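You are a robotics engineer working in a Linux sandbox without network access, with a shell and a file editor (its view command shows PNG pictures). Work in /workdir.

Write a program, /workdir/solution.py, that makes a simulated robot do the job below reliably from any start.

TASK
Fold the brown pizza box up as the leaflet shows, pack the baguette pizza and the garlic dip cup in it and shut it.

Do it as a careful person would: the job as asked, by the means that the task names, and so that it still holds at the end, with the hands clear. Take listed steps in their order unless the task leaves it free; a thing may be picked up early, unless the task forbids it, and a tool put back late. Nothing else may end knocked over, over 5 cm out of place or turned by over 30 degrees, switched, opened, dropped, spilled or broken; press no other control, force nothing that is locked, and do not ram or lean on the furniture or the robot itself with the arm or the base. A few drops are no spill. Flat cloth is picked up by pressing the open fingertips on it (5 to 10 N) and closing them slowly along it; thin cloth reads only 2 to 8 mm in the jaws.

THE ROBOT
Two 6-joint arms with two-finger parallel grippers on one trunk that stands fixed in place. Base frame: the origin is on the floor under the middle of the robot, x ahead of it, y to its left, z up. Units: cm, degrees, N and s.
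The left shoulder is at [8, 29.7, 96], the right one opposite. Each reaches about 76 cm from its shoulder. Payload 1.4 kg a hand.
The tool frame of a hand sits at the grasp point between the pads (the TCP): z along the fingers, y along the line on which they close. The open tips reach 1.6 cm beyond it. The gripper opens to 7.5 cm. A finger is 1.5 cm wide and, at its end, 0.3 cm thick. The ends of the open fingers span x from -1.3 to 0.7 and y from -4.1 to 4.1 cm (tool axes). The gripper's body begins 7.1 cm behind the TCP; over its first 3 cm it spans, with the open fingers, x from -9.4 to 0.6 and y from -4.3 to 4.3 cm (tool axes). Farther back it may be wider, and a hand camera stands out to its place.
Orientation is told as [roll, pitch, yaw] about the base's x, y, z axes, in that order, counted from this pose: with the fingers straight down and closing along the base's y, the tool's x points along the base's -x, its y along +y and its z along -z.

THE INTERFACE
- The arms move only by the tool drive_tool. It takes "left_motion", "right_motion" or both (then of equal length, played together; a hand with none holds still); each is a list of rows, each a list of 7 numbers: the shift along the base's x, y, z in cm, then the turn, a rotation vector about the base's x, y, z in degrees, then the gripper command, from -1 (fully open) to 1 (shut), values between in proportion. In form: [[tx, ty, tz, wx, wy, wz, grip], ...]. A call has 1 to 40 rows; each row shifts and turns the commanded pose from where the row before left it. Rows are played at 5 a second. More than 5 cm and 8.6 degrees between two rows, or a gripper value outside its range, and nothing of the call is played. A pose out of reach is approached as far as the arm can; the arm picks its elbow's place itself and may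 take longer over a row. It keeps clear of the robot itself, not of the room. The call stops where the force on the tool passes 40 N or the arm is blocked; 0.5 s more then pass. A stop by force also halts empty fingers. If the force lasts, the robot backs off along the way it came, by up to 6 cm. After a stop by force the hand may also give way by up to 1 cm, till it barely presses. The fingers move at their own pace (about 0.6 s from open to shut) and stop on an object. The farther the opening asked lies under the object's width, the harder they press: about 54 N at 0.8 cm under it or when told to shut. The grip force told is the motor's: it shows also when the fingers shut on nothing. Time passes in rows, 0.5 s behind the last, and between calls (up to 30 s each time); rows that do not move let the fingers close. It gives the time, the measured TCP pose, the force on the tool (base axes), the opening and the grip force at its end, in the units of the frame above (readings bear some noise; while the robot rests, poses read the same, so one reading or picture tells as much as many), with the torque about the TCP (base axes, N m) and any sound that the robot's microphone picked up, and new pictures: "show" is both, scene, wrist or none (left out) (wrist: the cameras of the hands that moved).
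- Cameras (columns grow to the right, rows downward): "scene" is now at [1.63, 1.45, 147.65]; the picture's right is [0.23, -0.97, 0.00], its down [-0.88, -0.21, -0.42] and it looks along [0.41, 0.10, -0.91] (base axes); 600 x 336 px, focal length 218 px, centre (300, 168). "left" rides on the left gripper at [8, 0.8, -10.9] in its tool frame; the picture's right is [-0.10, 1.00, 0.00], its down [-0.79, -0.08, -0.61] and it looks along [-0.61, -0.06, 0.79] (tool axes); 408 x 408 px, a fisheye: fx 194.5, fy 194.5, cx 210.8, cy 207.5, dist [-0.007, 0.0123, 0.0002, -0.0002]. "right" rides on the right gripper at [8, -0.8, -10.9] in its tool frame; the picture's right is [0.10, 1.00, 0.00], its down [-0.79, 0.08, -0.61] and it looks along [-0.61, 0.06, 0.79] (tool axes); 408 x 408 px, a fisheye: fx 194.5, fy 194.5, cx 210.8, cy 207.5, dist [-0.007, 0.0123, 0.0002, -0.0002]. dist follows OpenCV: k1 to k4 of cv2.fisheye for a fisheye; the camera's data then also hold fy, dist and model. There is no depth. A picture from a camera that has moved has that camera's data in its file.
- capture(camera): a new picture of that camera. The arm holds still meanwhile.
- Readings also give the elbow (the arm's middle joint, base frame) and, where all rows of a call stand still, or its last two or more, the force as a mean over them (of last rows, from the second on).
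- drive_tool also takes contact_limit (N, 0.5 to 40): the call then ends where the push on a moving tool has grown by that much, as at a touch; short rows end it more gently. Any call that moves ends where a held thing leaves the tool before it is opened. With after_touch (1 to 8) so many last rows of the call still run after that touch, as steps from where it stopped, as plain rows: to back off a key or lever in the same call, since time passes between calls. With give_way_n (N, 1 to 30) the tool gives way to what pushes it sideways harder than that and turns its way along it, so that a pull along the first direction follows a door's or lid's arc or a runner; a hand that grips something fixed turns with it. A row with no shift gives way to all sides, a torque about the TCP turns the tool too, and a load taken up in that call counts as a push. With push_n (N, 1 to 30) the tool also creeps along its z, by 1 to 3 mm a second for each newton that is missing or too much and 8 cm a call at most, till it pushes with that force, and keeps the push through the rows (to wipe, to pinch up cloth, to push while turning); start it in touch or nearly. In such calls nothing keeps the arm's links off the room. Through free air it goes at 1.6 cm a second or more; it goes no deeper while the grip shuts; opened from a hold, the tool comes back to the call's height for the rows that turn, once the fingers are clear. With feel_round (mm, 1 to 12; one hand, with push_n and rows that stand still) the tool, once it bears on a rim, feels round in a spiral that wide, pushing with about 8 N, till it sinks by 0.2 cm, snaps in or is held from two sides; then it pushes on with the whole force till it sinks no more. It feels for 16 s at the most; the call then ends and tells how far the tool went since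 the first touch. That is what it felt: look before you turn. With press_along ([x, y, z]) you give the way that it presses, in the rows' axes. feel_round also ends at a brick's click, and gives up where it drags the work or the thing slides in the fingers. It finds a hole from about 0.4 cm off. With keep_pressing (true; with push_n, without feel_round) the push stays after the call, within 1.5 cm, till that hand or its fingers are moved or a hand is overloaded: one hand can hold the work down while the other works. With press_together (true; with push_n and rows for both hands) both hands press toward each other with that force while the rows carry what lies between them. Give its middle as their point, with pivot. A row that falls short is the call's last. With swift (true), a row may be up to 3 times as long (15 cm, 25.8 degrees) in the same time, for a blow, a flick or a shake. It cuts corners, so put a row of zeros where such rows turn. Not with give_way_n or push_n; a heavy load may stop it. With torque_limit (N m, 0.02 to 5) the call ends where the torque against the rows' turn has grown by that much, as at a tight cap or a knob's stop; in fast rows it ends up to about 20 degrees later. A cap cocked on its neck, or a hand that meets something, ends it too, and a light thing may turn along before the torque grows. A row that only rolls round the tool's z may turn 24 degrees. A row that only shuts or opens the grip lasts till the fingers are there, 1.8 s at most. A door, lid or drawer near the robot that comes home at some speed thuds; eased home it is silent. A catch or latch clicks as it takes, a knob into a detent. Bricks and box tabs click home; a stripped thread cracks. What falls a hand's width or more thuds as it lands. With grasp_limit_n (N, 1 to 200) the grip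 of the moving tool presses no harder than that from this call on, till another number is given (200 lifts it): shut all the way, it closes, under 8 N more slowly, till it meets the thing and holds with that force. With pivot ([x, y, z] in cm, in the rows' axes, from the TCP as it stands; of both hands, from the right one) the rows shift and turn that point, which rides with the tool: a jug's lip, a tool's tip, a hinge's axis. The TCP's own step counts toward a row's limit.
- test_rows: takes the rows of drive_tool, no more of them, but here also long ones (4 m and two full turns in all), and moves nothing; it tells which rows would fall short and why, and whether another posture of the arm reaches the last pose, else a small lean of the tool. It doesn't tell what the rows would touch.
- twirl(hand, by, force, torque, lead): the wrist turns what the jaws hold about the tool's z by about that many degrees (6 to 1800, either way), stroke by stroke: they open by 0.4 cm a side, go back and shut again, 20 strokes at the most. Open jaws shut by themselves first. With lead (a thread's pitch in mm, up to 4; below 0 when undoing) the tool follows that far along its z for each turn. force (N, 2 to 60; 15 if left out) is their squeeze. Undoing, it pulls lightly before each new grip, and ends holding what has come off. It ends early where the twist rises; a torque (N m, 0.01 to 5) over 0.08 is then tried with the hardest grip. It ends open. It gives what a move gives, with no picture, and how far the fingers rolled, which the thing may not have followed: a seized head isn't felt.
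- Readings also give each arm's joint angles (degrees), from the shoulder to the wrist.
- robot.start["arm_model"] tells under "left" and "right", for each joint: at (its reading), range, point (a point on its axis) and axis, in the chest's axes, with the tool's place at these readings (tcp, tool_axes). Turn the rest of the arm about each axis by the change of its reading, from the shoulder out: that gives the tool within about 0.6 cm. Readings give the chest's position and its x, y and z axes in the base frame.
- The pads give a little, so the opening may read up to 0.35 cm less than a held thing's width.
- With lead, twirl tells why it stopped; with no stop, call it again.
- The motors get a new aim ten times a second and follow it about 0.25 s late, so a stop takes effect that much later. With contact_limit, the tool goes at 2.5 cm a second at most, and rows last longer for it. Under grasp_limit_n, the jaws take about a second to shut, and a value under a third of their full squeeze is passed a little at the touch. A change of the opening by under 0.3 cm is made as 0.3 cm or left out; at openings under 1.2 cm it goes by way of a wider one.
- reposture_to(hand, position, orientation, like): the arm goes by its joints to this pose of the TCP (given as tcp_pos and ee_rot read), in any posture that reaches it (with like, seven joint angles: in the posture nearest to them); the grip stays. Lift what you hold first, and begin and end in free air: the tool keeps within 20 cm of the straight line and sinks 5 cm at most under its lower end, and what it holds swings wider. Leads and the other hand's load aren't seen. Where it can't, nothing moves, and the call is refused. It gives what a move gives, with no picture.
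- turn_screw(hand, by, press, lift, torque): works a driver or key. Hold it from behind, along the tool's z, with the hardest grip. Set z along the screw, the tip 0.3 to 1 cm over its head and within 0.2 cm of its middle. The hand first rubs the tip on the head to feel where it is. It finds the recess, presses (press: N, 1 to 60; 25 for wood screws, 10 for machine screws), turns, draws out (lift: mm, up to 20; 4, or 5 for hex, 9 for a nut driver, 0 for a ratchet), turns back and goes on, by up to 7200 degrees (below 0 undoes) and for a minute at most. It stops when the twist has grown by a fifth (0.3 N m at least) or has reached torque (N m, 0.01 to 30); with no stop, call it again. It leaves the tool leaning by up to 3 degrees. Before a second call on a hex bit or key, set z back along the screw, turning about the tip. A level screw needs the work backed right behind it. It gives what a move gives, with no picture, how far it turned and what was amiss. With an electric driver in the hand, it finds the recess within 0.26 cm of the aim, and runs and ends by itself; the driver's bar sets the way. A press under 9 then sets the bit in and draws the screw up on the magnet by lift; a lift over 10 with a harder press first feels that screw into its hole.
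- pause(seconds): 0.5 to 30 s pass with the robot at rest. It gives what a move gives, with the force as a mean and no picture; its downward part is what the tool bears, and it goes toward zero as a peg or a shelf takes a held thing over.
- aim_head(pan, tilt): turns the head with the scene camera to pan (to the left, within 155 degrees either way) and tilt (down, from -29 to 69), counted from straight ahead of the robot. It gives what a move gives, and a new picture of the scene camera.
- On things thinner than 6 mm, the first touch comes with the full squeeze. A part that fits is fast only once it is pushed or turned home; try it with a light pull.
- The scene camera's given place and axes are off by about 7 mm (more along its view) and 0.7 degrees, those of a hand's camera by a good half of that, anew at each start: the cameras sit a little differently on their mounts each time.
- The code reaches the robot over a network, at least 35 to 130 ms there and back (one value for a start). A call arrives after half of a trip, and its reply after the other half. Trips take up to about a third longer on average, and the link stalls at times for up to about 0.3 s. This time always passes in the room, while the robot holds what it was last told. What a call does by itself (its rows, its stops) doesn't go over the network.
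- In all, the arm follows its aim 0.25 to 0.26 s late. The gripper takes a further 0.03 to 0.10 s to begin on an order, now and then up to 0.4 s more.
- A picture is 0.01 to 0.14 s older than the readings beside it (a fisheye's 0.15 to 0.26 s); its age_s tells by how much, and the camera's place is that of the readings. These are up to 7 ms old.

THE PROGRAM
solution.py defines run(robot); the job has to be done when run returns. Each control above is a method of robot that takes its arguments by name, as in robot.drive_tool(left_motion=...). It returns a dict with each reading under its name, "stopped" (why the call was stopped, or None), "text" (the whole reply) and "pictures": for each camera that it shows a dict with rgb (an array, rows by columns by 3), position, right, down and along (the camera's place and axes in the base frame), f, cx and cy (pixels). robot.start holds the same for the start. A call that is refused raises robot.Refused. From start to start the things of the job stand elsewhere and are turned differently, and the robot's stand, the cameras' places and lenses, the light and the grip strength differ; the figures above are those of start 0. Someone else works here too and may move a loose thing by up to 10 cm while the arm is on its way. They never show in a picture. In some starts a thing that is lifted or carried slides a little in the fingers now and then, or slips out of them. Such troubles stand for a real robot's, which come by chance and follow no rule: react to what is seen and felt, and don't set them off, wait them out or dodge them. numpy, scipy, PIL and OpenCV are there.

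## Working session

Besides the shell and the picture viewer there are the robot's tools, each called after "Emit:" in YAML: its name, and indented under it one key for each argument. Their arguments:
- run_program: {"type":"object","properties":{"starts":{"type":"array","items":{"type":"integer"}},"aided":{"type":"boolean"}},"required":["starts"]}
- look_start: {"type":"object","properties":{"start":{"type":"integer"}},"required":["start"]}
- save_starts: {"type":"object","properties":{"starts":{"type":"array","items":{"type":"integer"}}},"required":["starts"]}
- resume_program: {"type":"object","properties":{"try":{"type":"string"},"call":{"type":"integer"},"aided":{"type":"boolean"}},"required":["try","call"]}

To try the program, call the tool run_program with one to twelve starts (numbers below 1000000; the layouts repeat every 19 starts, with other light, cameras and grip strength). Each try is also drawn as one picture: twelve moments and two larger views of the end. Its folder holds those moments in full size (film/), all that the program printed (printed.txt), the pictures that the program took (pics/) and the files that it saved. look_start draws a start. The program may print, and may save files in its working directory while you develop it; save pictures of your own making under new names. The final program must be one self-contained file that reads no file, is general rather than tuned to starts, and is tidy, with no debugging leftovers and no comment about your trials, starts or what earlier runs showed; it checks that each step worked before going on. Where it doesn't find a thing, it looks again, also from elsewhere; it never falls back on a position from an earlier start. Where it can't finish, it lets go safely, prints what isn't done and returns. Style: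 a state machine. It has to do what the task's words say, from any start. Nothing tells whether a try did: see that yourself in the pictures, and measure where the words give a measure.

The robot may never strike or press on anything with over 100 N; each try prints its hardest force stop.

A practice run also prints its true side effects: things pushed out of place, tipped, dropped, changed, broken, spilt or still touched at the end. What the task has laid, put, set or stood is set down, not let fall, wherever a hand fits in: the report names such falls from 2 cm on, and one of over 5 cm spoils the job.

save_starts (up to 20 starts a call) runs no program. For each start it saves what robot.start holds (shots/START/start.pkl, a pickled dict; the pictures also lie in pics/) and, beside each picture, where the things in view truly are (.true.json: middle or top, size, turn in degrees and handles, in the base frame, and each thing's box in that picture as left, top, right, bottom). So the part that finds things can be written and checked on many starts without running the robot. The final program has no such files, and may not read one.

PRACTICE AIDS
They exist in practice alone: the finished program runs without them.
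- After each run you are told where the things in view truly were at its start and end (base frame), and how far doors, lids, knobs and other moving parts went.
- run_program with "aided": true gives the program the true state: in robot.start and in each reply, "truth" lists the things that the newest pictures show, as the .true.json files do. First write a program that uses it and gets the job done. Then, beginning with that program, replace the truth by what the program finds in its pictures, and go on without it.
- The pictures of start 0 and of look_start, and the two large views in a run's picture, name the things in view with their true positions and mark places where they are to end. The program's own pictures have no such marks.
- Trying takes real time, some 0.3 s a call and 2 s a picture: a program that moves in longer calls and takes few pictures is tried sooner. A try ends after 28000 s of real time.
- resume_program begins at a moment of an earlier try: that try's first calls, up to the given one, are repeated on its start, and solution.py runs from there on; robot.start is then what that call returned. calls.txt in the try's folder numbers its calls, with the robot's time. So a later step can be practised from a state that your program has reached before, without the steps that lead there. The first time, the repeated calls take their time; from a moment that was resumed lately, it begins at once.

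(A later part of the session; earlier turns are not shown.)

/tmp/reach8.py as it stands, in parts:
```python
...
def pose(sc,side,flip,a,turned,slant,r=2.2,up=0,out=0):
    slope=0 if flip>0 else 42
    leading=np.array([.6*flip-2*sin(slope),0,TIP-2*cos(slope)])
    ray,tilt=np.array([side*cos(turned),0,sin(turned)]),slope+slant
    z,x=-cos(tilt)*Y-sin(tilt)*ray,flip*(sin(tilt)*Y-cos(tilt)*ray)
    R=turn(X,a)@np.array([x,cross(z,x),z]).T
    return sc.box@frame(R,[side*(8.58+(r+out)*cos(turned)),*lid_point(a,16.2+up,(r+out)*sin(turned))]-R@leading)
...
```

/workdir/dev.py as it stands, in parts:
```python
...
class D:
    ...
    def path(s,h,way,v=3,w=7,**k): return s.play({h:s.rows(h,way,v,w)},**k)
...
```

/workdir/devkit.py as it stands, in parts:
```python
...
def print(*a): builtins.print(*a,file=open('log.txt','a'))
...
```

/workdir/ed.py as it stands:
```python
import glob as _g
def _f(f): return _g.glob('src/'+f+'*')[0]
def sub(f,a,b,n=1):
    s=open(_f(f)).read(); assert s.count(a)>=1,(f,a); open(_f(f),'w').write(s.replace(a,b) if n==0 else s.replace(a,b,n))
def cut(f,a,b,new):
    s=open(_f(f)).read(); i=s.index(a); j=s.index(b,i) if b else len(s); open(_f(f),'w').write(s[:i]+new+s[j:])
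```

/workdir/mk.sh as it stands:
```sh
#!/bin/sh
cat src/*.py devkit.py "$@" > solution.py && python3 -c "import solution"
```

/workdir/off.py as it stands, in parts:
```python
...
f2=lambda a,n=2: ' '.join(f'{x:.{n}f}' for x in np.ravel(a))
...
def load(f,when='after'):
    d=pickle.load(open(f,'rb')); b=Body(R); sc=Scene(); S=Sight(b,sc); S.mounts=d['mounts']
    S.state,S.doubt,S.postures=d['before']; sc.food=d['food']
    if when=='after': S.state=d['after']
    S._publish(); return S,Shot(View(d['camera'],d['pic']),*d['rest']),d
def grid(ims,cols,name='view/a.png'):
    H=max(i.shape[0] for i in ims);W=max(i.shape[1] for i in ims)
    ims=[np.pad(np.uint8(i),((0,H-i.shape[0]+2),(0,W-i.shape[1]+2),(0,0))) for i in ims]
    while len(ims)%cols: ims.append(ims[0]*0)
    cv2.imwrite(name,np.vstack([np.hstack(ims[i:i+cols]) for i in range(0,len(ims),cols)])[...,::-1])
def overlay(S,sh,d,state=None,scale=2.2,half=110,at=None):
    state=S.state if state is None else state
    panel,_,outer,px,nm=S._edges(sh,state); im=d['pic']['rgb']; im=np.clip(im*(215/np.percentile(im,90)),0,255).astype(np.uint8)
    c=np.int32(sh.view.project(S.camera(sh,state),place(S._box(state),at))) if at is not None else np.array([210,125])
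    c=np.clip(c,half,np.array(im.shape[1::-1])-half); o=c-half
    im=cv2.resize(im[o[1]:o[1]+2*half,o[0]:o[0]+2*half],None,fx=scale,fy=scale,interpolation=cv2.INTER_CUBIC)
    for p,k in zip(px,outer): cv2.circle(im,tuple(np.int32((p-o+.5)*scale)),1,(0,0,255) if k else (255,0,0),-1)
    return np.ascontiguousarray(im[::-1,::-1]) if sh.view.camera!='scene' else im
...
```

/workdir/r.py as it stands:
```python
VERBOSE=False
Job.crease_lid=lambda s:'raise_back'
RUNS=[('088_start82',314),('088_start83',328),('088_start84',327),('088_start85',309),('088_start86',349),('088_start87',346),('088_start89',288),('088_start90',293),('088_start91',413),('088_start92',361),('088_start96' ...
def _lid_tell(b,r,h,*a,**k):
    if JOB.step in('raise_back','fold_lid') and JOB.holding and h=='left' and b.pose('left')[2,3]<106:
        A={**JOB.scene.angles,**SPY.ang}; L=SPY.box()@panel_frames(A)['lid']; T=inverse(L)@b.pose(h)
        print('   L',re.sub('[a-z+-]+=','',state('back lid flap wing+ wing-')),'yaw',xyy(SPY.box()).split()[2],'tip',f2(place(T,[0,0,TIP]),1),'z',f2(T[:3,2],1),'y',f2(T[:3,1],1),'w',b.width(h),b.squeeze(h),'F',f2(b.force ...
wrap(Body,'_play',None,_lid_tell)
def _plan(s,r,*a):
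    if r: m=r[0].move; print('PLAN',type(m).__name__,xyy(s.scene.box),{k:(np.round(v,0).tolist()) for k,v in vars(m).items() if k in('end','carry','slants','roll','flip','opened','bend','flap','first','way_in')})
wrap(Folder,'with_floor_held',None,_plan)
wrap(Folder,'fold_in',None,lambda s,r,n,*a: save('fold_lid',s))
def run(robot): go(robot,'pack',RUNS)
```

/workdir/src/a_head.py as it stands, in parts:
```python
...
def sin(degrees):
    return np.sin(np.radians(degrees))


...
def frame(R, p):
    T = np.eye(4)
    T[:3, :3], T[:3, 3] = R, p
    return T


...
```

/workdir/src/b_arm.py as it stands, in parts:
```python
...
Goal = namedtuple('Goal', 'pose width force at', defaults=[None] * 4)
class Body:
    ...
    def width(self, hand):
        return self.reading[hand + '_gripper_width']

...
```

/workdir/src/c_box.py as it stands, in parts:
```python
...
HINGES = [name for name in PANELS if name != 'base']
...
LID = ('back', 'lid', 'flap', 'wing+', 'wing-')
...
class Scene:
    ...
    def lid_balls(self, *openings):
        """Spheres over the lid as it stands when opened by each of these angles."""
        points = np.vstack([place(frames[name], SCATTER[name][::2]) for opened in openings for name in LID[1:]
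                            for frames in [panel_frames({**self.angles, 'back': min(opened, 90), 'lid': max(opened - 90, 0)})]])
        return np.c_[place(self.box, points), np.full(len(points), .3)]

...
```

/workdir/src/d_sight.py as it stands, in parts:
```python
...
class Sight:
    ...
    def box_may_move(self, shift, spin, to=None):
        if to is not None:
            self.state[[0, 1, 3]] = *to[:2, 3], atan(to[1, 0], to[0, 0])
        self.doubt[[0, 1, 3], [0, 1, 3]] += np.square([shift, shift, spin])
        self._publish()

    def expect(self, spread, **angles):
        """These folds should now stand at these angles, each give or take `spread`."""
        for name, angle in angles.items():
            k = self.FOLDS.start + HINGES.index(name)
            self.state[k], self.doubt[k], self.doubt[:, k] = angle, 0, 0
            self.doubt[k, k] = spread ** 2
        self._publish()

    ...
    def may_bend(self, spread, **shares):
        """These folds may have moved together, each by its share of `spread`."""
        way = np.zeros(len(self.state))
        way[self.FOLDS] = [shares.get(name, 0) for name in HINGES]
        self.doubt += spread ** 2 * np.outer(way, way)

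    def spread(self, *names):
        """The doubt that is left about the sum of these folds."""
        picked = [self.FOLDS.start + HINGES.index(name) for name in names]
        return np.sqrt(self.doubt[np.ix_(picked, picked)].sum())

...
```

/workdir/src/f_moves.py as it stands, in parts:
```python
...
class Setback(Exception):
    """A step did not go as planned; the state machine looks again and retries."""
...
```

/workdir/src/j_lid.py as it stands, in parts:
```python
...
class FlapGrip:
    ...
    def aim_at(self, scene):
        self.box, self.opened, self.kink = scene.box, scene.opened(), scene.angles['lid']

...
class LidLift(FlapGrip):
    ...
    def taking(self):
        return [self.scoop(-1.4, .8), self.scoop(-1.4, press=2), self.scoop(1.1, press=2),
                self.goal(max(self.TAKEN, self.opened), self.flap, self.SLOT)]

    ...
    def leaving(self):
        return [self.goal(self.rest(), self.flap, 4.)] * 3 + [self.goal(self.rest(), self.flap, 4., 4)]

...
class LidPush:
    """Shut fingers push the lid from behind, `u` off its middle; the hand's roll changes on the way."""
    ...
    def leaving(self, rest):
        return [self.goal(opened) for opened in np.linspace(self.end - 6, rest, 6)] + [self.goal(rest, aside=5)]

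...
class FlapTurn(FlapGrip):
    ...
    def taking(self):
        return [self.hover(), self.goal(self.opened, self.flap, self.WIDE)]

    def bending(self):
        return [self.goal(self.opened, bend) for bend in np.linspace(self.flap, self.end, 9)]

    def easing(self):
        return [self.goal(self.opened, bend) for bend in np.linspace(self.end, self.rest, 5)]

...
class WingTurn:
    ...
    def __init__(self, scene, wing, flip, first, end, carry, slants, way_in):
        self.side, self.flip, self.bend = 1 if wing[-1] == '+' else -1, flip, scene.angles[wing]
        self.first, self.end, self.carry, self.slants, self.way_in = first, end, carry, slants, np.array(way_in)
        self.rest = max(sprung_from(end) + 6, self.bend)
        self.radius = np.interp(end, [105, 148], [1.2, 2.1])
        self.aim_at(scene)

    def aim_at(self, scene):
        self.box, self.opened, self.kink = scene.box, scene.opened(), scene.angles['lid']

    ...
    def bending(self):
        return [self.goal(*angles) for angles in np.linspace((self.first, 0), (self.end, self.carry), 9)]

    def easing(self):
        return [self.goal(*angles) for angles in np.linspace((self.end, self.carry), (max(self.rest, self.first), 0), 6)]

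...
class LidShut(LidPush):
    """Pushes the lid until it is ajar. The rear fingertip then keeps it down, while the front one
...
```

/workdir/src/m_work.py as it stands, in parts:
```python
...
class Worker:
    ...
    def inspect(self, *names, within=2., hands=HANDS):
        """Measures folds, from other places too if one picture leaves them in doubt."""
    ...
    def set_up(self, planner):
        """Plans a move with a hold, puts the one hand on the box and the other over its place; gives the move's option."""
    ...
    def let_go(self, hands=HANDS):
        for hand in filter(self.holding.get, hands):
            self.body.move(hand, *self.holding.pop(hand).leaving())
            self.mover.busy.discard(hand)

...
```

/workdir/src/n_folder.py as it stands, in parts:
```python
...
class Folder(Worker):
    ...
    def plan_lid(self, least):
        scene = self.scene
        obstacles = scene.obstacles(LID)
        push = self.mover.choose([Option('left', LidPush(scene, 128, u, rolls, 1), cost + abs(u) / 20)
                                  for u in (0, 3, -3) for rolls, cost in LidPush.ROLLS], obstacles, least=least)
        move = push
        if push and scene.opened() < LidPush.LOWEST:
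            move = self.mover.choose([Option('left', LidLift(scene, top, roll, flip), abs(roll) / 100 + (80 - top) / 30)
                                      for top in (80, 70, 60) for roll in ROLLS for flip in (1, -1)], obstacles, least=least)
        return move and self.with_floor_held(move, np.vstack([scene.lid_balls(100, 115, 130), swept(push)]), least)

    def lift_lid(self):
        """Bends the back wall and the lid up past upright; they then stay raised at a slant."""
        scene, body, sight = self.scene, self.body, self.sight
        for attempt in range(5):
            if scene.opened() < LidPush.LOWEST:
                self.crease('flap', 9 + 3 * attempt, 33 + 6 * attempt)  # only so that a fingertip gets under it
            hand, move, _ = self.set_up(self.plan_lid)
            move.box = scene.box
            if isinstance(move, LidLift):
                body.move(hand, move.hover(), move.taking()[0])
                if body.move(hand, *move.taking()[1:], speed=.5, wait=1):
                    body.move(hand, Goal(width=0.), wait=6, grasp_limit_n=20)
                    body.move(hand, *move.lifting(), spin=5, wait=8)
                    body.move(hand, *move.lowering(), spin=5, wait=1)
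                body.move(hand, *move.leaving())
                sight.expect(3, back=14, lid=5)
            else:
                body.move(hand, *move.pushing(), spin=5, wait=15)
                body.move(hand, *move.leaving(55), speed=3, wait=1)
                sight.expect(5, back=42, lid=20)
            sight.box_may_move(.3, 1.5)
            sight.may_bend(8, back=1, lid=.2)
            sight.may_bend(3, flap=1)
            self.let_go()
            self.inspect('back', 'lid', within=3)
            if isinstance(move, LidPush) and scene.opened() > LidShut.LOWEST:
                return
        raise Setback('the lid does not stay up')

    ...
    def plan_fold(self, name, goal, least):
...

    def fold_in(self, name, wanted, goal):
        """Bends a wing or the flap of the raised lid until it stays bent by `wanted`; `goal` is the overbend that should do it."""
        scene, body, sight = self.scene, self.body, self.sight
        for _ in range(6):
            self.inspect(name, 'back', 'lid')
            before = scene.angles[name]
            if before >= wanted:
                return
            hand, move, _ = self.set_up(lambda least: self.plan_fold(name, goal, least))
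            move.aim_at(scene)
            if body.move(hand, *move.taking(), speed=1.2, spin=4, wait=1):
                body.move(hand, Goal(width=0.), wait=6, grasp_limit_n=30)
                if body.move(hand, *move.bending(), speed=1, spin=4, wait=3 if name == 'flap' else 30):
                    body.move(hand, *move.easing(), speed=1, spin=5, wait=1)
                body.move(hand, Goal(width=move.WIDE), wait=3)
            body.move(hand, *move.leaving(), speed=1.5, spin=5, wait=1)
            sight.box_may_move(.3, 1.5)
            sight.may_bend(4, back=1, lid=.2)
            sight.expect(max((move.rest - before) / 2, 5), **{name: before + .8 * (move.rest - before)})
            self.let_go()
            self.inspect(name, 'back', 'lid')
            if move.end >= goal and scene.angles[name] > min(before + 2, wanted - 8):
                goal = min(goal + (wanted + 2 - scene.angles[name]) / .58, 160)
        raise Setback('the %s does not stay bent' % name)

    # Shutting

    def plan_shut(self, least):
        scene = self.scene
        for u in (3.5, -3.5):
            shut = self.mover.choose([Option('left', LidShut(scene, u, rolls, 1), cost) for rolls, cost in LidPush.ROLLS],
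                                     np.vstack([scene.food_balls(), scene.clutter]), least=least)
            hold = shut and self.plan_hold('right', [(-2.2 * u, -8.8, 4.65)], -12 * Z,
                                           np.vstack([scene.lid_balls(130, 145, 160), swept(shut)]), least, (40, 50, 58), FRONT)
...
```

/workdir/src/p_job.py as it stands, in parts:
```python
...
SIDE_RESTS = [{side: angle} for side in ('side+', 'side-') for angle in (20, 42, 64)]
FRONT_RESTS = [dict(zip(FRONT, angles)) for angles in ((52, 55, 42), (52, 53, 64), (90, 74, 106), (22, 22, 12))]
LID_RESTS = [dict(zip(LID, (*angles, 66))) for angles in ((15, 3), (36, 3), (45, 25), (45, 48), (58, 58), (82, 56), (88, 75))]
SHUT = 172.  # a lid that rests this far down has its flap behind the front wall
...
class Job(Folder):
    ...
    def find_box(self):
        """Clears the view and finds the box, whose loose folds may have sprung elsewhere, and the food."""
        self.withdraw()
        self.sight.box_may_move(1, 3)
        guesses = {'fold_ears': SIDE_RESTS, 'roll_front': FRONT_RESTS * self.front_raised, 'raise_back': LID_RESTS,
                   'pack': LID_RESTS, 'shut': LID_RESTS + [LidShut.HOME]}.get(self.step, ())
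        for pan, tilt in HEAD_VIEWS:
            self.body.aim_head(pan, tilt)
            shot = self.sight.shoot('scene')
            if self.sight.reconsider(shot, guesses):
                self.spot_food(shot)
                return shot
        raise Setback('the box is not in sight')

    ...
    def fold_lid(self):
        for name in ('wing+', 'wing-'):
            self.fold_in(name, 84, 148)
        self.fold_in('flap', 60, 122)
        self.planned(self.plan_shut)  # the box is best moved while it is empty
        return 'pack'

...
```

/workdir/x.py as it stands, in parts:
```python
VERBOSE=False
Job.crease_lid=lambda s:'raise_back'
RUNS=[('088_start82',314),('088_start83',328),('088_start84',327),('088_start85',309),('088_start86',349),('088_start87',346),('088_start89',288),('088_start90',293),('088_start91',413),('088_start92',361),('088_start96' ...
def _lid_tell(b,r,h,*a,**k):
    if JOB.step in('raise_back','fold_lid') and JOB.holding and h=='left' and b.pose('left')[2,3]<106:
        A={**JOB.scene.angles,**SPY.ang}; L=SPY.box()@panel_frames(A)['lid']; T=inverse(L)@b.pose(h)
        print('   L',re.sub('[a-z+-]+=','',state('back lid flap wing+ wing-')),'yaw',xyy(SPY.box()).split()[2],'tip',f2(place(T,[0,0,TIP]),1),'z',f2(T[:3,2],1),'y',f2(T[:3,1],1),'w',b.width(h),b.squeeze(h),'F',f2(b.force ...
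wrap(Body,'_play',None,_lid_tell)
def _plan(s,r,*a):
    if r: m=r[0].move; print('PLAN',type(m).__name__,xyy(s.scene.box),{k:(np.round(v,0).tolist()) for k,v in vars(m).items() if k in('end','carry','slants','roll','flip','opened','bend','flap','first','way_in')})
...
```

Emit:
resume_program:
  try: "088_start89"
  call: 288
  aided: true

```text
start 89: the program ran to its end; ended at 1218 s after 185 calls; force stops 0; side effects: none; picture: runs/096_start89/film.png
truly, at the start (base frame, cm): brown pizza box middle [43.5, 12.5, 74.1], turned 3.0 degrees; baguette pizza middle [39.5, -15.5, 75.3], turned 109.0 degrees; brown pizza box inside top [43.5, 12.6, 74.3], turned 3.0 degrees; garlic dip cup middle [62.0, -10.5, 75.4], turned 31.0 degrees; brown pizza box left side middle [32.3, 11.9, 74.1], turned to 0.0 degrees (shut 90.0, open 0.0); brown pizza box left back ear middle [31.7, 23.5, 74.1], turned to 0.0 degrees (shut 90.0, open 0.0); brown pizza box back wall middle [42.9, 24.2, 74.1], turned to -0.0 degrees (shut 90.0, open 0.0); brown pizza box left front ear middle [32.9, 0.0, 74.1], turned to -0.0 degrees (shut 90.0, open 0.0); brown pizza box inner wall middle [44.4, -4.2, 74.1], turned to 0.0 degrees (shut 90.0, open 0.0); brown pizza box wall top middle [44.2, -1.7, 74.1], turned to 0.0 degrees (shut 90.0, open 0.0); brown pizza box front wall middle [44.1, 0.7, 74.1], turned to -0.0 degrees (shut 90.0, open 0.0); brown pizza box left lid wing middle [32.1, 35.1, 74.1], turned to 0.0 degrees (shut 90.0, open 0.0); brown pizza box right side middle [54.7, 13.0, 74.1], turned to 0.0 degrees (shut 90.0, open 0.0); brown pizza box lid middle [42.3, 35.4, 74.1], turned to 0.0 degrees (shut 90.0, open 0.0); brown pizza box right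 back ear middle [54.1, 24.7, 74.1], turned to 0.0 degrees (shut 90.0, open 0.0); brown pizza box right front ear middle [55.3, 1.1, 74.1], turned to -0.0 degrees (shut 90.0, open 0.0)
truly, at the end (base frame, cm): brown pizza box middle [42.3, 8.1, 74.1], turned -1.0 degrees; baguette pizza middle [39.4, -17.7, 75.3], turned 180.0 degrees; brown pizza box inside top [42.3, 8.3, 74.3], turned -1.0 degrees; garlic dip cup middle [62.0, -10.5, 75.4], turned 31.0 degrees; brown pizza box wall top middle [42.1, -1.2, 78.5], turned to 79.3 degrees (shut 90.0, open 0.0); brown pizza box inner wall middle [42.1, -0.8, 76.5], turned to 99.5 degrees (shut 90.0, open 0.0); brown pizza box front wall middle [42.1, -1.5, 76.3], turned to 89.4 degrees (shut 90.0, open 0.0); brown pizza box left side middle [33.2, 8.2, 76.3], turned to 88.6 degrees (shut 90.0, open 0.0); brown pizza box left front ear middle [35.7, -1.0, 76.4], turned to 89.5 degrees (shut 90.0, open 0.0); brown pizza box right side middle [51.4, 7.9, 76.3], turned to 88.6 degrees (shut 90.0, open 0.0); brown pizza box lid flap middle [42.7, 33.4, 91.0], turned to 64.5 degrees (shut 90.0, open 0.0); brown pizza box left back ear middle [35.7, 17.7, 76.3], turned to 83.9 degrees (shut 90.0, open 0.0); brown pizza box right back ear middle [49.1, 17.1, 76.3], turned to 91.7 degrees (shut 90.0, open 0.0); brown pizza box back wall middle [42.5, 19.5, 75.3], turned to 31.3 degrees (shut 90.0, open 0.0); brown pizza box lid middle [42.6, 27.6, 82.9], turned to 14.4 degrees (shut 90.0, open 0.0); brown pizza box right lid wing middle [51.3, 26.5, 84.2], turned to 85.4 degrees (shut 90.0, open 0.0)
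truly, parts that move: brown pizza box left side turns from 90 (shut) to 0 (open) degrees: 0 at the start, 0 to 88.7 on the way, 88.6 at the end; brown pizza box left back ear turns from 90 (shut) to 0 (open) degrees: 0 at the start, 0 to 84 on the way, 83.9 at the end; brown pizza box back wall turns from 90 (shut) to 0 (open) degrees: -0 at the start, -0 to 89.4 on the way, 31.3 at the end; brown pizza box left front ear turns from 90 (shut) to 0 (open) degrees: -0 at the start, -0 to 89.5 on the way, 89.5 at the end; brown pizza box inner wall turns from 90 (shut) to 0 (open) degrees: 0 at the start, 0 to 99.6 on the way, 99.5 at the end; brown pizza box wall top turns from 90 (shut) to 0 (open) degrees: 0 at the start, 0 to 79.3 on the way, 79.3 at the end; brown pizza box front wall turns from 90 (shut) to 0 (open) degrees: -0 at the start, -0 to 89.4 on the way, 89.4 at the end; brown pizza box left lid wing turns from 90 (shut) to 0 (open) degrees: 0 at the start, -0.6 to 143.2 on the way, 84.7 at the end
```

```bash
cd /workdir && cat runs/096_start89/log.txt | cut -c1-190
```

```text
  #291 see l ok -0.6 0.2 -0.4 0.1 inner=93/100~0 top=86/79~0
STROKE #293 t740 from -0 end 30 0.0 0.0 1.0 1.0 inset 0.81 z -0.23 skew -0.2
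  felt 1.33
  -> #296 side-=89 bear-=84 fear-=90 inner=100 top=79 front=89 side+=89 bear+=92 fear+=90 flap=6
STROKE #303 t760 from 5 end 33 0.0 0.0 1.0 1.0 inset 2.10 z -0.25 skew -0.1
  #304 box moved 0.0 0.4 -1.0
  felt 2.23
  -> #306 flap=8
STROKE #313 t779 from 7 end 39 -3.0 0.0 1.0 1.0 inset 2.06 z -0.21 skew -0.0
  felt 2.23
  -> #316 flap=13
PLAN LidLift 40.0 7.0 2.0 {'end': 80, 'roll': -15, 'flip': 1, 'flap': 12.0, 'opened': 0.0}
SLIDE 39.8 15.1 0.8 -> 40.0 7.0 2.0
  slide from 39.8 15.1 0.8 ('left', '0 4', '0.9 -0.5 0.0', '0.0 0.0 -1.0')
  #325 box moved 0.1 -7.0 4.0
  slid 40.3 7.8 4.0
PLAN LidLift 40.3 7.8 4.0 {'end': 80, 'roll': -15, 'flip': 1, 'flap': 11.0, 'opened': 0.0}
   L #334 0 -0 13 0 0 yaw 4.0 tip -0.3 37.0 6.8 z 0.3 -0.8 -0.6 y 0.0 0.6 -0.8 w 2.28 0.1 F -1 -1 0
   L #336 0 -0 13 0 0 yaw 4.0 tip -0.4 36.6 1.6 z 0.3 -0.8 -0.6 y 0.0 0.6 -0.8 w 2.28 0.0 F -0 1 -0
   L #337 2 2 14 0 0 yaw 4.0 tip -0.3 33.6 0.8 z 0.3 -0.8 -0.5 y 0.0 0.5 -0.8 w 2.28 0.0 F 1 1 -1
   L #338 2 3 29 0 0 yaw 4.0 tip -0.3 33.4 0.6 z 0.3 -0.8 -0.5 y 0.0 0.5 -0.9 w 0.24 29.7 F 0 1 -1
   L #339 44 38 11 0 0 yaw 3.0 tip -0.4 33.3 0.6 z 0.3 -0.9 -0.2 y -0.0 0.2 -1.0 w 0.24 30.2 F -1 1 -2
   L #340 10 15 12 0 0 yaw 3.0 tip -0.8 33.5 0.2 z 0.3 -0.9 -0.2 y 0.0 0.2 -1.0 w 0.24 29.8 F 0 1 1
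   L #341 10 14 12 0 0 yaw 3.0 tip -2.0 37.0 1.3 z 0.3 -0.9 -0.2 y -0.0 0.2 -1.0 w 4.03 0.1 F -1 -0 -0
PLAN LidPush 40.3 7.8 3.3 {'end': 128, 'flip': 1, 'first': 24.0}
   L #350 10 14 13 0 0 yaw 3.0 tip -0.6 35.0 -1.7 z 0.3 -0.9 -0.2 y 0.0 0.2 -1.0 w 0.02 0.0 F 0 -0 0
PLAN LidPush 39.8 9.8 3.0 {'end': 128, 'flip': 1, 'first': 24.0}
  #355 see r ok -0.7 0.4 -0.4 0.4 inner=93/100~0 top=86/79~0 flap=17/13~1
PLAN LidPush 40.1 8.1 3.4 {'end': 128, 'flip': 1, 'first': 24.0}
  #358 see r ok -0.7 0.3 -0.4 0.4 inner=93/100~0 top=86/79~0 lid=17/14~1 flap=17/13~1
   L #361 10 14 13 0 0 yaw 3.0 tip -0.8 35.0 -2.3 z 0.3 -0.9 -0.2 y 0.0 0.2 -1.0 w 0.02 0.0 F 0 -1 -0
  #362 see l ok -0.8 0.3 -0.4 0.5 back=6/10~1 inner=93/100~0 top=86/79~0 lid=18/14~1 flap=17/13~1
   L #364 89 38 13 0 0 yaw 3.0 tip -0.7 27.2 0.0 z 0.0 -0.3 1.0 y 0.0 -1.0 -0.3 w 0.02 0.3 F -2 -0 1
   L #365 39 17 13 0 0 yaw 3.0 tip -0.7 31.9 -5.2 z 0.2 -0.9 0.3 y 0.0 -0.3 -0.9 w 0.02 0.2 F -0 -0 -0
  #368 see r ok -0.9 0.4 -0.4 0.6 inner=93/100~0 top=86/79~0 flap=16/13~3
=== fold_lid at #368 t=923 #368 
PLAN WingTurn 40.0 8.1 3.6 {'flip': 1, 'bend': 1.0, 'first': 1.0, 'end': 105, 'carry': 0, 'slants': [-18, 5], 'way_in': [1, 5], 'opened': 57.0}
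  #371 see r ok -0.8 0.2 -0.4 0.6 inner=93/100~0 top=86/79~0
   L #374 39 17 13 0 0 yaw 3.0 tip 15.2 29.0 -0.8 z 0.3 -0.9 -0.0 y 0.0 0.0 -1.0 w 5.98 0.0 F 0 0 -0
   L #376 39 17 13 0 0 yaw 3.0 tip 10.5 27.9 -0.5 z 0.3 -1.0 -0.0 y 0.0 0.0 -1.0 w 5.98 0.1 F 1 1 0
   L #377 39 17 13 1 0 yaw 3.0 tip 10.5 27.9 -0.4 z 0.3 -0.9 -0.0 y 0.0 0.0 -1.0 w 0.24 28.0 F 1 0 -0
   L #379 32 29 10 104 0 yaw 3.0 tip 7.1 27.9 2.0 z 0.0 -1.0 0.1 y 1.0 0.0 0.2 w 0.24 29.0 F 2 0 3
   L #380 38 11 10 62 0 yaw 3.0 tip 9.0 27.9 1.9 z 0.1 -1.0 0.0 y 0.9 0.1 -0.5 w 0.34 27.5 F 1 1 0
   L #381 38 12 10 60 0 yaw 3.0 tip 9.3 27.8 2.8 z 0.1 -1.0 0.1 y 0.9 0.1 -0.5 w 5.95 0.0 F -0 -1 -0
   L #382 38 12 10 60 0 yaw 3.0 tip 11.8 28.4 7.6 z 0.1 -1.0 0.1 y 0.9 0.1 -0.5 w 5.95 0.1 F -1 -0 -0
  #385 see l ok -0.5 0.3 -0.4 0.0 inner=93/100~0 top=86/79~0 wing+=70/60~3
  #387 see l ok -0.5 0.2 -0.4 0.1 inner=93/100~0 top=86/79~0 wing+=63/60~2
PLAN WingTurn 40.3 7.9 3.1 {'flip': -1, 'bend': 63.0, 'first': 93.0, 'end': 148, 'carry': 0, 'slants': [22, 22], 'way_in': [7, 0], 'opened': 51.0}
  #390 see r ok -0.5 0.3 -0.4 0.2 inner=93/100~0 top=86/79~0
   L #393 38 12 10 60 0 yaw 3.0 tip 9.5 34.7 1.2 z 0.1 -0.4 -0.9 y -1.0 -0.0 -0.1 w 6.02 0.0 F 0 -0 0
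   L #395 38 12 10 60 0 yaw 3.0 tip 8.7 27.2 0.9 z 0.0 -0.4 -0.9 y -1.0 0.0 -0.0 w 6.02 0.0 F 1 -1 -0
   L #396 35 13 10 91 0 yaw 2.0 tip 7.9 27.3 1.6 z 0.0 -0.4 -0.9 y -1.0 0.0 -0.0 w 0.24 27.7 F -0 1 -0
   L #398 33 15 10 145 0 yaw 2.0 tip 6.1 27.3 0.6 z 0.7 -0.4 -0.5 y -0.6 0.0 -0.8 w 0.24 27.1 F 1 -0 0
   L #399 36 12 10 93 0 yaw 2.0 tip 7.8 27.4 1.4 z 0.0 -0.4 -0.9 y -1.0 0.0 -0.1 w 0.24 27.7 F -1 -1 -0
   L #400 36 12 10 85 0 yaw 2.0 tip 7.9 27.5 1.4 z 0.1 -0.4 -0.9 y -1.0 -0.0 -0.1 w 6.02 0.0 F -0 0 -0
   L #401 36 12 10 85 0 yaw 2.0 tip 8.0 34.3 1.4 z 0.0 -0.4 -0.9 y -1.0 -0.0 -0.0 w 6.02 0.0 F 0 -0 -1
=== fold_lid at #404 t=1018 #404 
PLAN WingTurn 40.5 8.0 2.3 {'flip': -1, 'bend': -0.0, 'first': -0.0, 'end': 105, 'carry': 0, 'slants': [-18, 5], 'way_in': [7, 0], 'opened': 49.0}
   L #410 36 12 10 85 0 yaw 2.0 tip -11.2 34.8 -0.4 z 0.4 -0.9 -0.0 y 0.0 0.0 -1.0 w 6.0 0.1 F -1 0 1
   L #412 36 12 10 85 0 yaw 2.0 tip -11.1 27.8 -0.4 z 0.4 -0.9 -0.0 y 0.0 0.0 -1.0 w 6.0 0.1 F -1 1 -0
   L #413 35 14 11 85 -1 yaw 2.0 tip -11.0 27.8 -0.1 z 0.4 -0.9 -0.0 y 0.0 0.0 -1.0 w 0.24 28.2 F -0 1 0
   L #415 24 32 -6 85 105 yaw 1.0 tip -8.9 27.6 1.5 z -0.2 -0.8 -0.6 y -1.0 0.0 0.3 w 0.24 29.8 F -1 -1 2
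   L #416 39 7 -0 85 62 yaw 1.0 tip -10.0 27.8 1.3 z 0.2 -0.8 -0.5 y -0.9 0.0 -0.4 w 0.24 29.4 F -1 -1 -1
   L #417 37 12 -0 85 60 yaw 1.0 tip -10.2 27.5 1.6 z 0.2 -0.9 -0.4 y -0.9 -0.0 -0.5 w 6.02 0.0 F -1 0 0
   L #418 37 12 -0 85 60 yaw 1.0 tip -10.5 34.4 1.8 z 0.2 -0.9 -0.4 y -0.9 -0.0 -0.5 w 6.02 0.2 F 0 -1 -1
  #421 see l ok -0.7 -0.1 -0.4 -0.0 inner=93/100~0 top=86/79~0 flap=10/-0~1
PLAN WingTurn 40.4 7.7 1.0 {'flip': 1, 'bend': 60.0, 'first': 60.0, 'end': 148, 'carry': 0, 'slants': [35, 22], 'way_in': [1, 5], 'opened': 49.0}
   L #428 37 12 -0 85 60 yaw 1.0 tip -12.2 28.7 5.3 z 0.3 -0.8 -0.5 y 0.9 -0.0 0.5 w 6.0 0.1 F -1 0 0
  #429 see l ok -0.7 0.1 -0.4 -0.3 inner=93/100~0 top=86/79~0 flap=7/-0~1
   L #430 37 12 -0 85 60 yaw 1.0 tip -9.5 27.9 0.4 z 0.3 -0.8 -0.5 y 0.9 0.0 0.5 w 6.0 0.1 F -1 -1 1
   L #431 36 12 -0 85 59 yaw 1.0 tip -9.6 27.8 0.4 z 0.3 -0.8 -0.5 y 0.9 0.0 0.5 w 0.24 27.8 F 0 1 1
  #432 box moved 0.7 -0.2 1.0
   L #433 33 7 -0 85 113 yaw 1.0 tip -9.0 28.2 1.1 z -0.4 -0.8 -0.4 y 0.6 0.0 -0.8 w 1.49 27.4 F -4 -1 -0
   L #434 33 16 -0 85 84 yaw 1.0 tip -9.3 27.7 1.1 z 0.0 -0.9 -0.5 y 1.0 0.0 0.1 w 0.24 26.7 F 2 -0 2
   L #435 33 14 -0 85 68 yaw 1.0 tip -9.8 27.7 1.2 z 0.0 -0.9 -0.5 y 1.0 -0.0 0.1 w 5.95 0.0 F -2 0 -0
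   L #436 33 14 -0 85 68 yaw 1.0 tip -10.2 28.8 6.0 z 0.0 -0.9 -0.5 y 1.0 -0.0 0.1 w 5.95 0.0 F 0 0 1
PLAN WingTurn 41.2 7.8 0.4 {'flip': 1, 'bend': 71.0, 'first': 71.0, 'end': 160, 'carry': 0, 'slants': [22, 22], 'way_in': [1, 5], 'opened': 47.0}
  #442 see r ok -0.5 0.1 -0.4 -0.6 inner=93/100~0 top=86/79~0 wing-=71/68~2 flap=6/-0~1
   L #445 33 14 -0 85 68 yaw 1.0 tip -11.0 28.7 6.0 z 0.1 -0.9 -0.3 y 0.9 -0.0 0.4 w 5.95 0.1 F -0 0 0
  #446 see l ok -0.6 0.1 -0.4 -0.5 inner=93/100~0 top=86/79~0 lid=11/14~1 flap=4/-0~1
   L #447 33 14 -0 85 68 yaw 1.0 tip -9.3 27.9 1.1 z 0.1 -0.9 -0.3 y 0.9 -0.0 0.3 w 5.95 0.1 F -0 1 0
   L #448 33 14 -0 85 70 yaw 1.0 tip -9.4 27.8 1.0 z 0.1 -0.9 -0.3 y 0.9 -0.0 0.3 w 0.24 28.3 F 0 0 -0
  #449 box moved 0.4 0.2 -3.0
   L #450 30 14 -8 85 143 yaw -2.0 tip -8.1 27.8 0.6 z -0.3 -0.9 -0.2 y 0.5 0.0 -0.9 w 0.55 30.8 F -5 1 1
   L #451 36 12 -2 85 93 yaw -1.0 tip -9.1 27.7 1.1 z 0.0 -0.9 -0.4 y 1.0 0.0 -0.0 w 0.24 26.5 F 1 1 1
   L #452 36 12 -2 85 85 yaw -1.0 tip -9.4 27.4 1.3 z -0.0 -0.9 -0.4 y 1.0 0.0 -0.1 w 6.05 0.2 F 0 -0 0
   L #453 36 12 -2 85 85 yaw -1.0 tip -9.3 28.2 6.2 z -0.0 -0.9 -0.4 y 1.0 0.0 -0.1 w 6.05 0.1 F 0 -0 -0
  #456 see l ok -0.7 -0.1 -0.4 0.2 inner=93/100~0 top=86/79~0 flap=4/-2~1
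=== fold_lid at #456 t=1171 #456 
PLAN FlapTurn 41.5 8.0 -0.8 {'end': 122, 'roll': -38, 'flip': 1, 'flap': 4.0, 'opened': 47.0}
   L #462 36 12 -2 85 85 yaw -1.0 tip -4.1 37.4 -0.1 z 0.6 -0.8 -0.1 y -0.0 0.1 -1.0 w 5.02 0.1 F -0 0 1
  #463 see l ok -0.7 0.1 -0.4 0.0 inner=93/100~0 top=86/79~0 flap=2/-2~1
   L #464 36 12 -2 85 85 yaw -1.0 tip -0.4 32.8 -0.6 z 0.6 -0.8 -0.0 y 0.0 0.1 -1.0 w 5.02 0.0 F 0 0 1
   L #465 34 12 6 85 85 yaw -1.0 tip -0.5 32.7 -0.0 z 0.6 -0.8 -0.1 y -0.0 0.1 -1.0 w 0.24 29.0 F -1 0 1
   L #466 34 16 123 85 85 yaw -1.0 tip -0.6 31.3 -0.5 z 0.6 0.4 -0.7 y -0.0 0.9 0.5 w 0.24 28.1 F -1 -0 2
   L #467 34 14 67 85 85 yaw -1.0 tip -0.5 32.2 -0.4 z 0.6 -0.3 -0.7 y -0.0 0.9 -0.4 w 0.24 28.8 F -1 -0 -0
   L #468 34 14 64 85 85 yaw -1.0 tip -0.4 32.0 -0.1 z 0.6 -0.3 -0.7 y 0.0 0.9 -0.4 w 5.04 0.0 F 0 -0 0
   L #469 31 14 64 85 85 yaw -1.0 tip -4.1 33.8 5.0 z 0.6 -0.3 -0.7 y 0.0 0.9 -0.4 w 5.04 0.0 F -0 1 -1
  #472 see l ok -0.6 0.1 -0.4 0.0 inner=93/100~0 top=86/79~0
=== fold_lid at #472 t=1217 #472 
=== pack at #473 t=1217 #473 
```

```bash
cd /workdir && cat > /tmp/v1.py <<'EOF'
import sys; sys.path.insert(0,'/workdir')
from off import *
ims=[]
for n in sys.argv[2:]:
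    S,sh,d=load(f'runs/{sys.argv[1]}/shot_{int(n):04d}.pkl')
    print(n,{k:(round(S.scene.angles[k],1),d['ang'][k]) for k in LID},'before',f2(d['before'][0][4:18][[HINGES.index(k) for k in LID]],1), 'spread',f2([S.spread(k) for k in LID],1))
    ims.append(overlay(S,sh,d,scale=1.3,half=200))
grid(ims,3)
EOF
ls runs/096_start89/shot* | tr '\n' ' ' | sed 's/runs.096_start89.shot_0//g'; python3 /tmp/v1.py 096_start89 375 394 411 429 446 463
```

```text
291.pkl 298.pkl 301.pkl 308.pkl 311.pkl 318.pkl 322.pkl 327.pkl 328.pkl 331.pkl 335.pkl 344.pkl 347.pkl 351.pkl 355.pkl 358.pkl 362.pkl 368.pkl 371.pkl 375.pkl 385.pkl 387.pkl 390.pkl 394.pkl 404.pkl 407.pkl 411.pkl 421.pkl 425.pkl 429.pkl 439.pkl 442.pkl 446.pkl 456.pkl 459.pkl 463.pkl 472.pkl 375 {'back': (np.float64(40.1), 39.4), 'lid': (np.float64(17.0), 17.4), 'flap': (np.float64(14.5), 13.1), 'wing+': (np.float64(0.6), 0.1), 'wing-': (np.float64(-0.2), 0.1)} before 39.9 17.0 15.9 0.6 -0.2 spread 1.5 1.9 2.5 0.2 0.3
394 {'back': (np.float64(37.9), 38.0), 'lid': (np.float64(12.9), 12.4), 'flap': (np.float64(10.4), 10.5), 'wing+': (np.float64(61.3), 60.1), 'wing-': (np.float64(-0.2), 0.1)} before 37.9 13.1 10.6 63.1 -0.2 spread 0.9 1.2 1.4 1.8 0.3
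411 {'back': (np.float64(36.5), 36.4), 'lid': (np.float64(12.6), 12.4), 'flap': (np.float64(10.2), 10.5), 'wing+': (np.float64(85.2), 85.4), 'wing-': (np.float64(-0.2), 0.1)} before 36.9 12.2 10.2 84.9 -0.2 spread 1.0 1.2 1.4 1.3 0.3
429 {'back': (np.float64(36.6), 36.6), 'lid': (np.float64(10.5), 11.8), 'flap': (np.float64(7.4), -0.3), 'wing+': (np.float64(84.6), 85.4), 'wing-': (np.float64(59.6), 60.5)} before 36.1 11.8 9.9 84.4 59.8 spread 0.9 1.0 1.2 1.0 1.1
446 {'back': (np.float64(35.6), 33.1), 'lid': (np.float64(10.9), 14.4), 'flap': (np.float64(4.0), -0.3), 'wing+': (np.float64(84.5), 85.4), 'wing-': (np.float64(69.9), 67.6)} before 34.9 11.5 6.5 84.4 70.8 spread 0.8 0.9 1.2 0.9 1.8
463 {'back': (np.float64(34.5), 35.5), 'lid': (np.float64(12.4), 11.7), 'flap': (np.float64(2.4), -2.1), 'wing+': (np.float64(84.2), 85.4), 'wing-': (np.float64(87.1), 84.7)} before 35.9 10.5 3.5 83.9 87.3 spread 0.8 0.9 1.0 1.0 1.6
```

View /workdir/view/a.png

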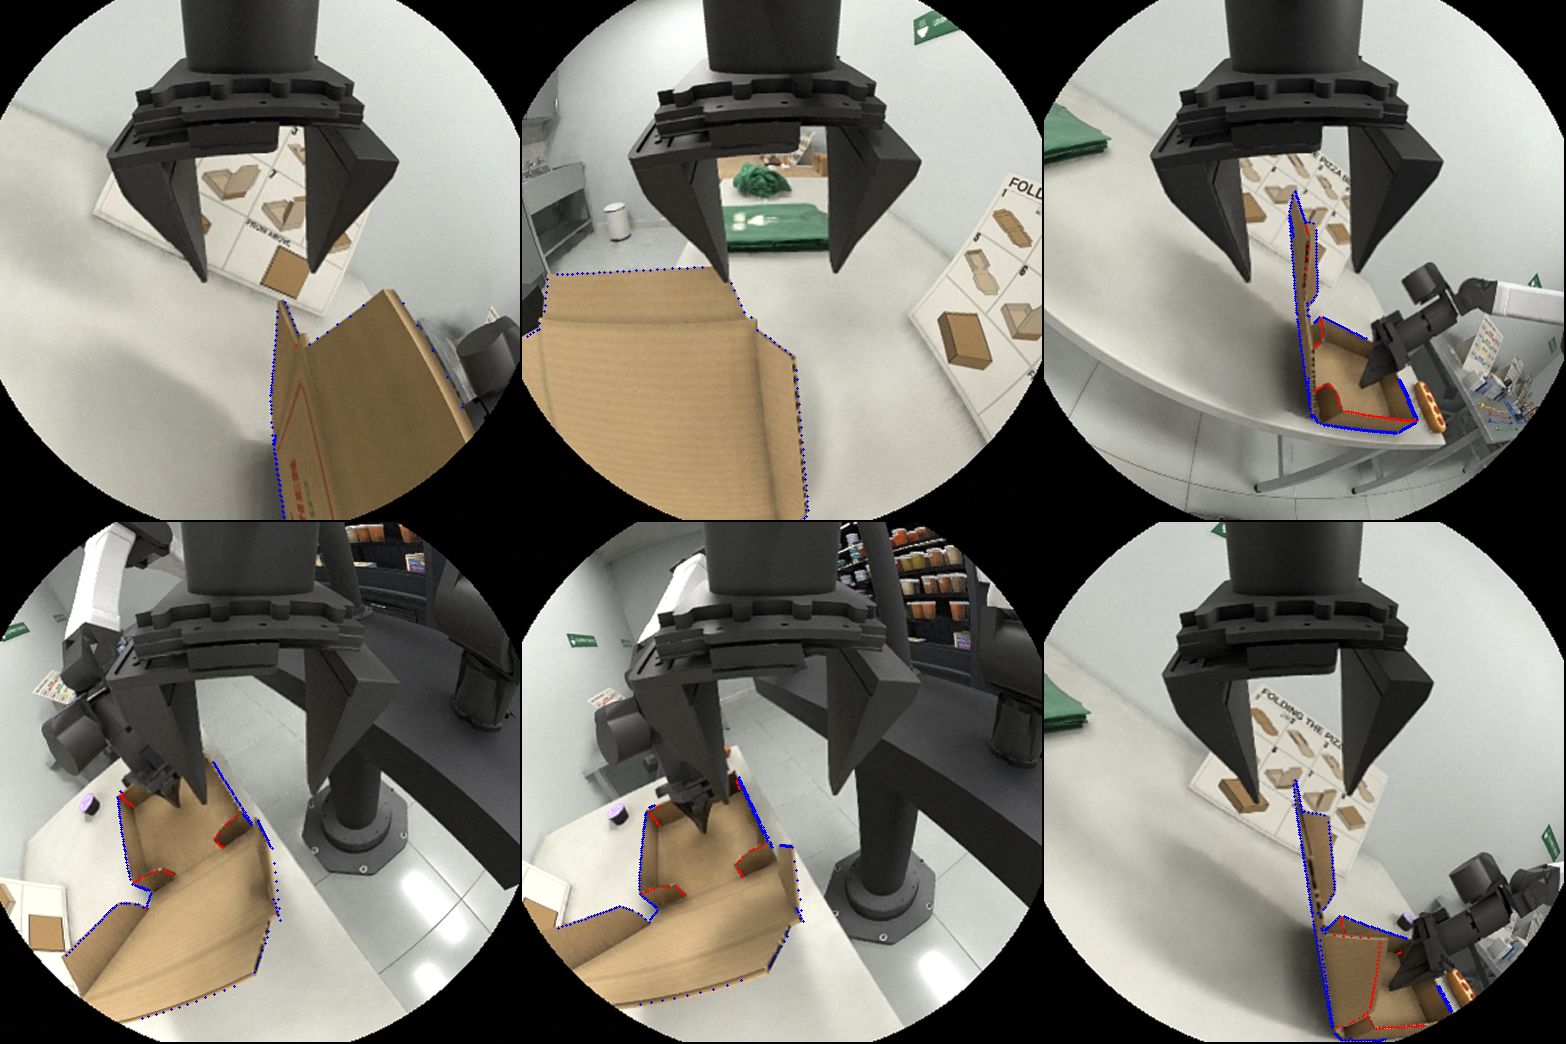

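```bash
cd /workdir && cat > /tmp/e5.py <<'EOF'
from ed import *
sub('j_',"self.radius = np.interp(end, [105, 148], [1.2, 2.1])","self.radius = 1.3 if end < 120 else 1.6 + self.DEPTH * sin(max(slants))")
cut('n_','    def fold_in(','    # Shutting','''    def close_in(self, hand, move):
        """Takes the open jaws round a panel, and makes up for how far the arm comes to rest off its aim."""
        move.aim_at(self.scene)
        wanted = move.taking()[-1].pose
        arrived = self.body.move(hand, *move.taking(), speed=1.2, spin=4, wait=2)
        for _ in range(2):
            miss = (wanted - self.body.pose(hand))[:3, 3]
            if arrived and .2 < np.linalg.norm(miss) < 1.5:
                move.box = frame(np.eye(3), miss) @ move.box
                arrived = self.body.move(hand, move.taking()[-1], wait=3)
        return arrived

    def fold_in(self, name, wanted, goal, seconds):
        """Bends a wing or the flap of the raised lid until it stays bent by `wanted`.

        An overbend to `goal` that is held for so many `seconds` should do it.
        """
        scene, body, sight = self.scene, self.body, self.sight
        for _ in range(6):
            self.inspect(name, 'back', 'lid')
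            before, followed = scene.angles[name], False
            if before >= wanted:
                return
            hand, move, _ = self.set_up(lambda least: self.plan_fold(name, goal, least))
            if self.close_in(hand, move):
                body.move(hand, Goal(width=0.), wait=6, grasp_limit_n=36)
                if body.move(hand, *move.bending(), speed=1, spin=4, wait=5 * seconds):
                    followed = body.width(hand) < .5
                    body.move(hand, *move.easing(), speed=1, spin=5, wait=1)
                body.move(hand, Goal(width=move.WIDE), wait=3)
            body.move(hand, *move.leaving(), speed=1.5, spin=5, wait=1)
            sight.box_may_move(.3, 1.5)
            sight.may_bend(4, back=1, lid=.2)
            sight.may_bend(7, flap=1)
            sight.expect(max((move.rest - before) / 2, 5), **{name: before + .8 * (move.rest - before)})
            self.let_go()
            self.inspect(name, 'back', 'lid')
            if followed and move.end >= goal and scene.angles[name] > wanted - 8:
                goal = min(goal + (wanted + 2 - scene.angles[name]) / .58, 162)
        raise Setback('the %s does not stay bent' % name)

''')
sub('p_',"self.fold_in(name, 84, 148)","self.fold_in(name, 84, 150, 6)")
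sub('p_',"self.fold_in('flap', 60, 122)","self.fold_in('flap', 60, 122, 1)")
sub('n_','LidPush(scene, 128, u, rolls, 1)','LidPush(scene, 138, u, rolls, 1)')
sub('n_','scene.lid_balls(100, 115, 130)','scene.lid_balls(100, 120, 140)')
sub('n_','sight.expect(5, back=42, lid=20)','sight.expect(5, back=40, lid=22)')
sub('p_',"""LID_RESTS = [dict(zip(LID, (*angles, 66))) for angles in ((15, 3), (36, 3), (45, 25), (45, 48), (58, 58), (82, 56), (88, 75))]""",
"""LID_RESTS = [dict(zip(LID, angles)) for angles in ((10, 12), (34, 13), (43, 25), (45, 48), (58, 58), (82, 56), (88, 75))]""")
sub('p_',"""        guesses = {'fold_ears': SIDE_RESTS, 'roll_front': FRONT_RESTS * self.front_raised, 'raise_back': LID_RESTS,
                   'pack': LID_RESTS, 'shut': LID_RESTS + [LidShut.HOME]}.get(self.step, ())""",
"""        guesses = {'fold_ears': SIDE_RESTS, 'roll_front': FRONT_RESTS * self.front_raised, 'raise_back': LID_RESTS[:4],
                   'fold_lid': LID_RESTS[:4], 'pack': LID_RESTS,
                   'shut': [{**rest, 'flap': 66} for rest in LID_RESTS] + [LidShut.HOME]}.get(self.step, ())""")
EOF
python3 /tmp/e5.py
sed -i 's/L=SPY.box()@panel_frames/L=JOB.scene.box@panel_frames/' x.py
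cat x.py > r.py; echo "def run(robot): go(robot,'done',RUNS)" >> r.py; ./mk.sh r.py
```

```text
(no output)
```

Emit:
resume_program:
  try: "088_start82"
  call: 314
  aided: true

```text
start 82: the program ran to its end; ended at 1016 s after 64 calls; force stops 0; side effects: none; picture: runs/097_start82/film.png
truly, at the start (base frame, cm): brown pizza box middle [42.1, 22.4, 74.1], turned 25.0 degrees; baguette pizza middle [37.0, -10.3, 75.3], turned 50.0 degrees; brown pizza box inside top [42.1, 22.6, 74.3], turned 25.0 degrees; garlic dip cup middle [60.5, -10.5, 75.4], turned -176.0 degrees; brown pizza box left back ear middle [27.1, 28.3, 74.1], turned to 0.0 degrees (shut 90.0, open 0.0); brown pizza box left side middle [32.0, 17.7, 74.1], turned to 0.0 degrees (shut 90.0, open 0.0); brown pizza box back wall middle [37.2, 33.1, 74.1], turned to -0.0 degrees (shut 90.0, open 0.0); brown pizza box left lid wing middle [23.1, 39.2, 74.1], turned to 0.0 degrees (shut 90.0, open 0.0); brown pizza box lid middle [32.5, 43.2, 74.1], turned to 0.0 degrees (shut 90.0, open 0.0); brown pizza box left front ear middle [37.0, 6.9, 74.1], turned to 0.0 degrees (shut 90.0, open 0.0); brown pizza box right back ear middle [47.4, 37.7, 74.1], turned to 0.0 degrees (shut 90.0, open 0.0); brown pizza box front wall middle [47.1, 11.8, 74.1], turned to -0.0 degrees (shut 90.0, open 0.0); brown pizza box right side middle [52.3, 27.1, 74.1], turned to 0.0 degrees (shut 90.0, open 0.0); brown pizza box wall top middle [48.1, 9.5, 74.1], turned to 0.0 degrees (shut 90.0, open 0.0); brown pizza box right lid wing middle [41.7, 47.8, 74.1], turned to 0.0 degrees (shut 90.0, open 0.0); brown pizza box inner wall middle [49.1, 7.3, 74.1], turned to 0.0 degrees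 (shut 90.0, open 0.0)
truly, at the end (base frame, cm): brown pizza box middle [40.5, 17.6, 74.2], turned 2.0 degrees; baguette pizza middle [53.2, -6.4, 75.3], turned 58.0 degrees; brown pizza box inside top [40.5, 17.7, 74.3], turned 2.0 degrees; garlic dip cup middle [60.5, -10.5, 75.4], turned -176.0 degrees; brown pizza box left lid wing middle [29.3, 40.3, 74.2], turned to 0.1 degrees (shut 90.0, open 0.0); brown pizza box lid flap middle [39.1, 51.2, 74.5], turned to 13.0 degrees (shut 90.0, open 0.0); brown pizza box lid middle [39.6, 40.5, 74.1], turned to 0.0 degrees (shut 90.0, open 0.0); brown pizza box left back ear middle [33.5, 26.5, 76.3], turned to 89.1 degrees (shut 90.0, open 0.0); brown pizza box back wall middle [40.0, 29.3, 74.2], turned to -0.0 degrees (shut 90.0, open 0.0); brown pizza box right lid wing middle [49.8, 41.2, 74.2], turned to 0.1 degrees (shut 90.0, open 0.0); brown pizza box right back ear middle [46.8, 27.1, 76.3], turned to 89.0 degrees (shut 90.0, open 0.0); brown pizza box left side middle [31.4, 17.2, 76.3], turned to 88.6 degrees (shut 90.0, open 0.0)
truly, parts that move: brown pizza box left back ear turns from 90 (shut) to 0 (open) degrees: 0 at the start, -30.3 to 161.9 on the way, 89.1 at the end; brown pizza box left side turns from 90 (shut) to 0 (open) degrees: 0 at the start, 0 to 147.3 on the way, 88.6 at the end; brown pizza box back wall turns from 90 (shut) to 0 (open) degrees: -0 at the start, -0 to 0.1 on the way, -0 at the end; brown pizza box left lid wing turns from 90 (shut) to 0 (open) degrees: 0 at the start, 0 to 0.1 on the way, 0.1 at the end; brown pizza box lid turns from 90 (shut) to 0 (open) degrees: 0 at the start, -0.1 to 0 on the way, 0 at the end; brown pizza box left front ear turns from 90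 (shut) to 0 (open) degrees: 0 at the start, -30.4 to 153.7 on the way, 89.5 at the end; brown pizza box right back ear turns from 90 (shut) to 0 (open) degrees: 0 at the start, -31.9 to 161.9 on the way, 89 at the end; brown pizza box front wall turns from 90 (shut) to 0 (open) degrees: -0 at the start, -0.1 to 90.7 on the way, 89.4 at the end
```

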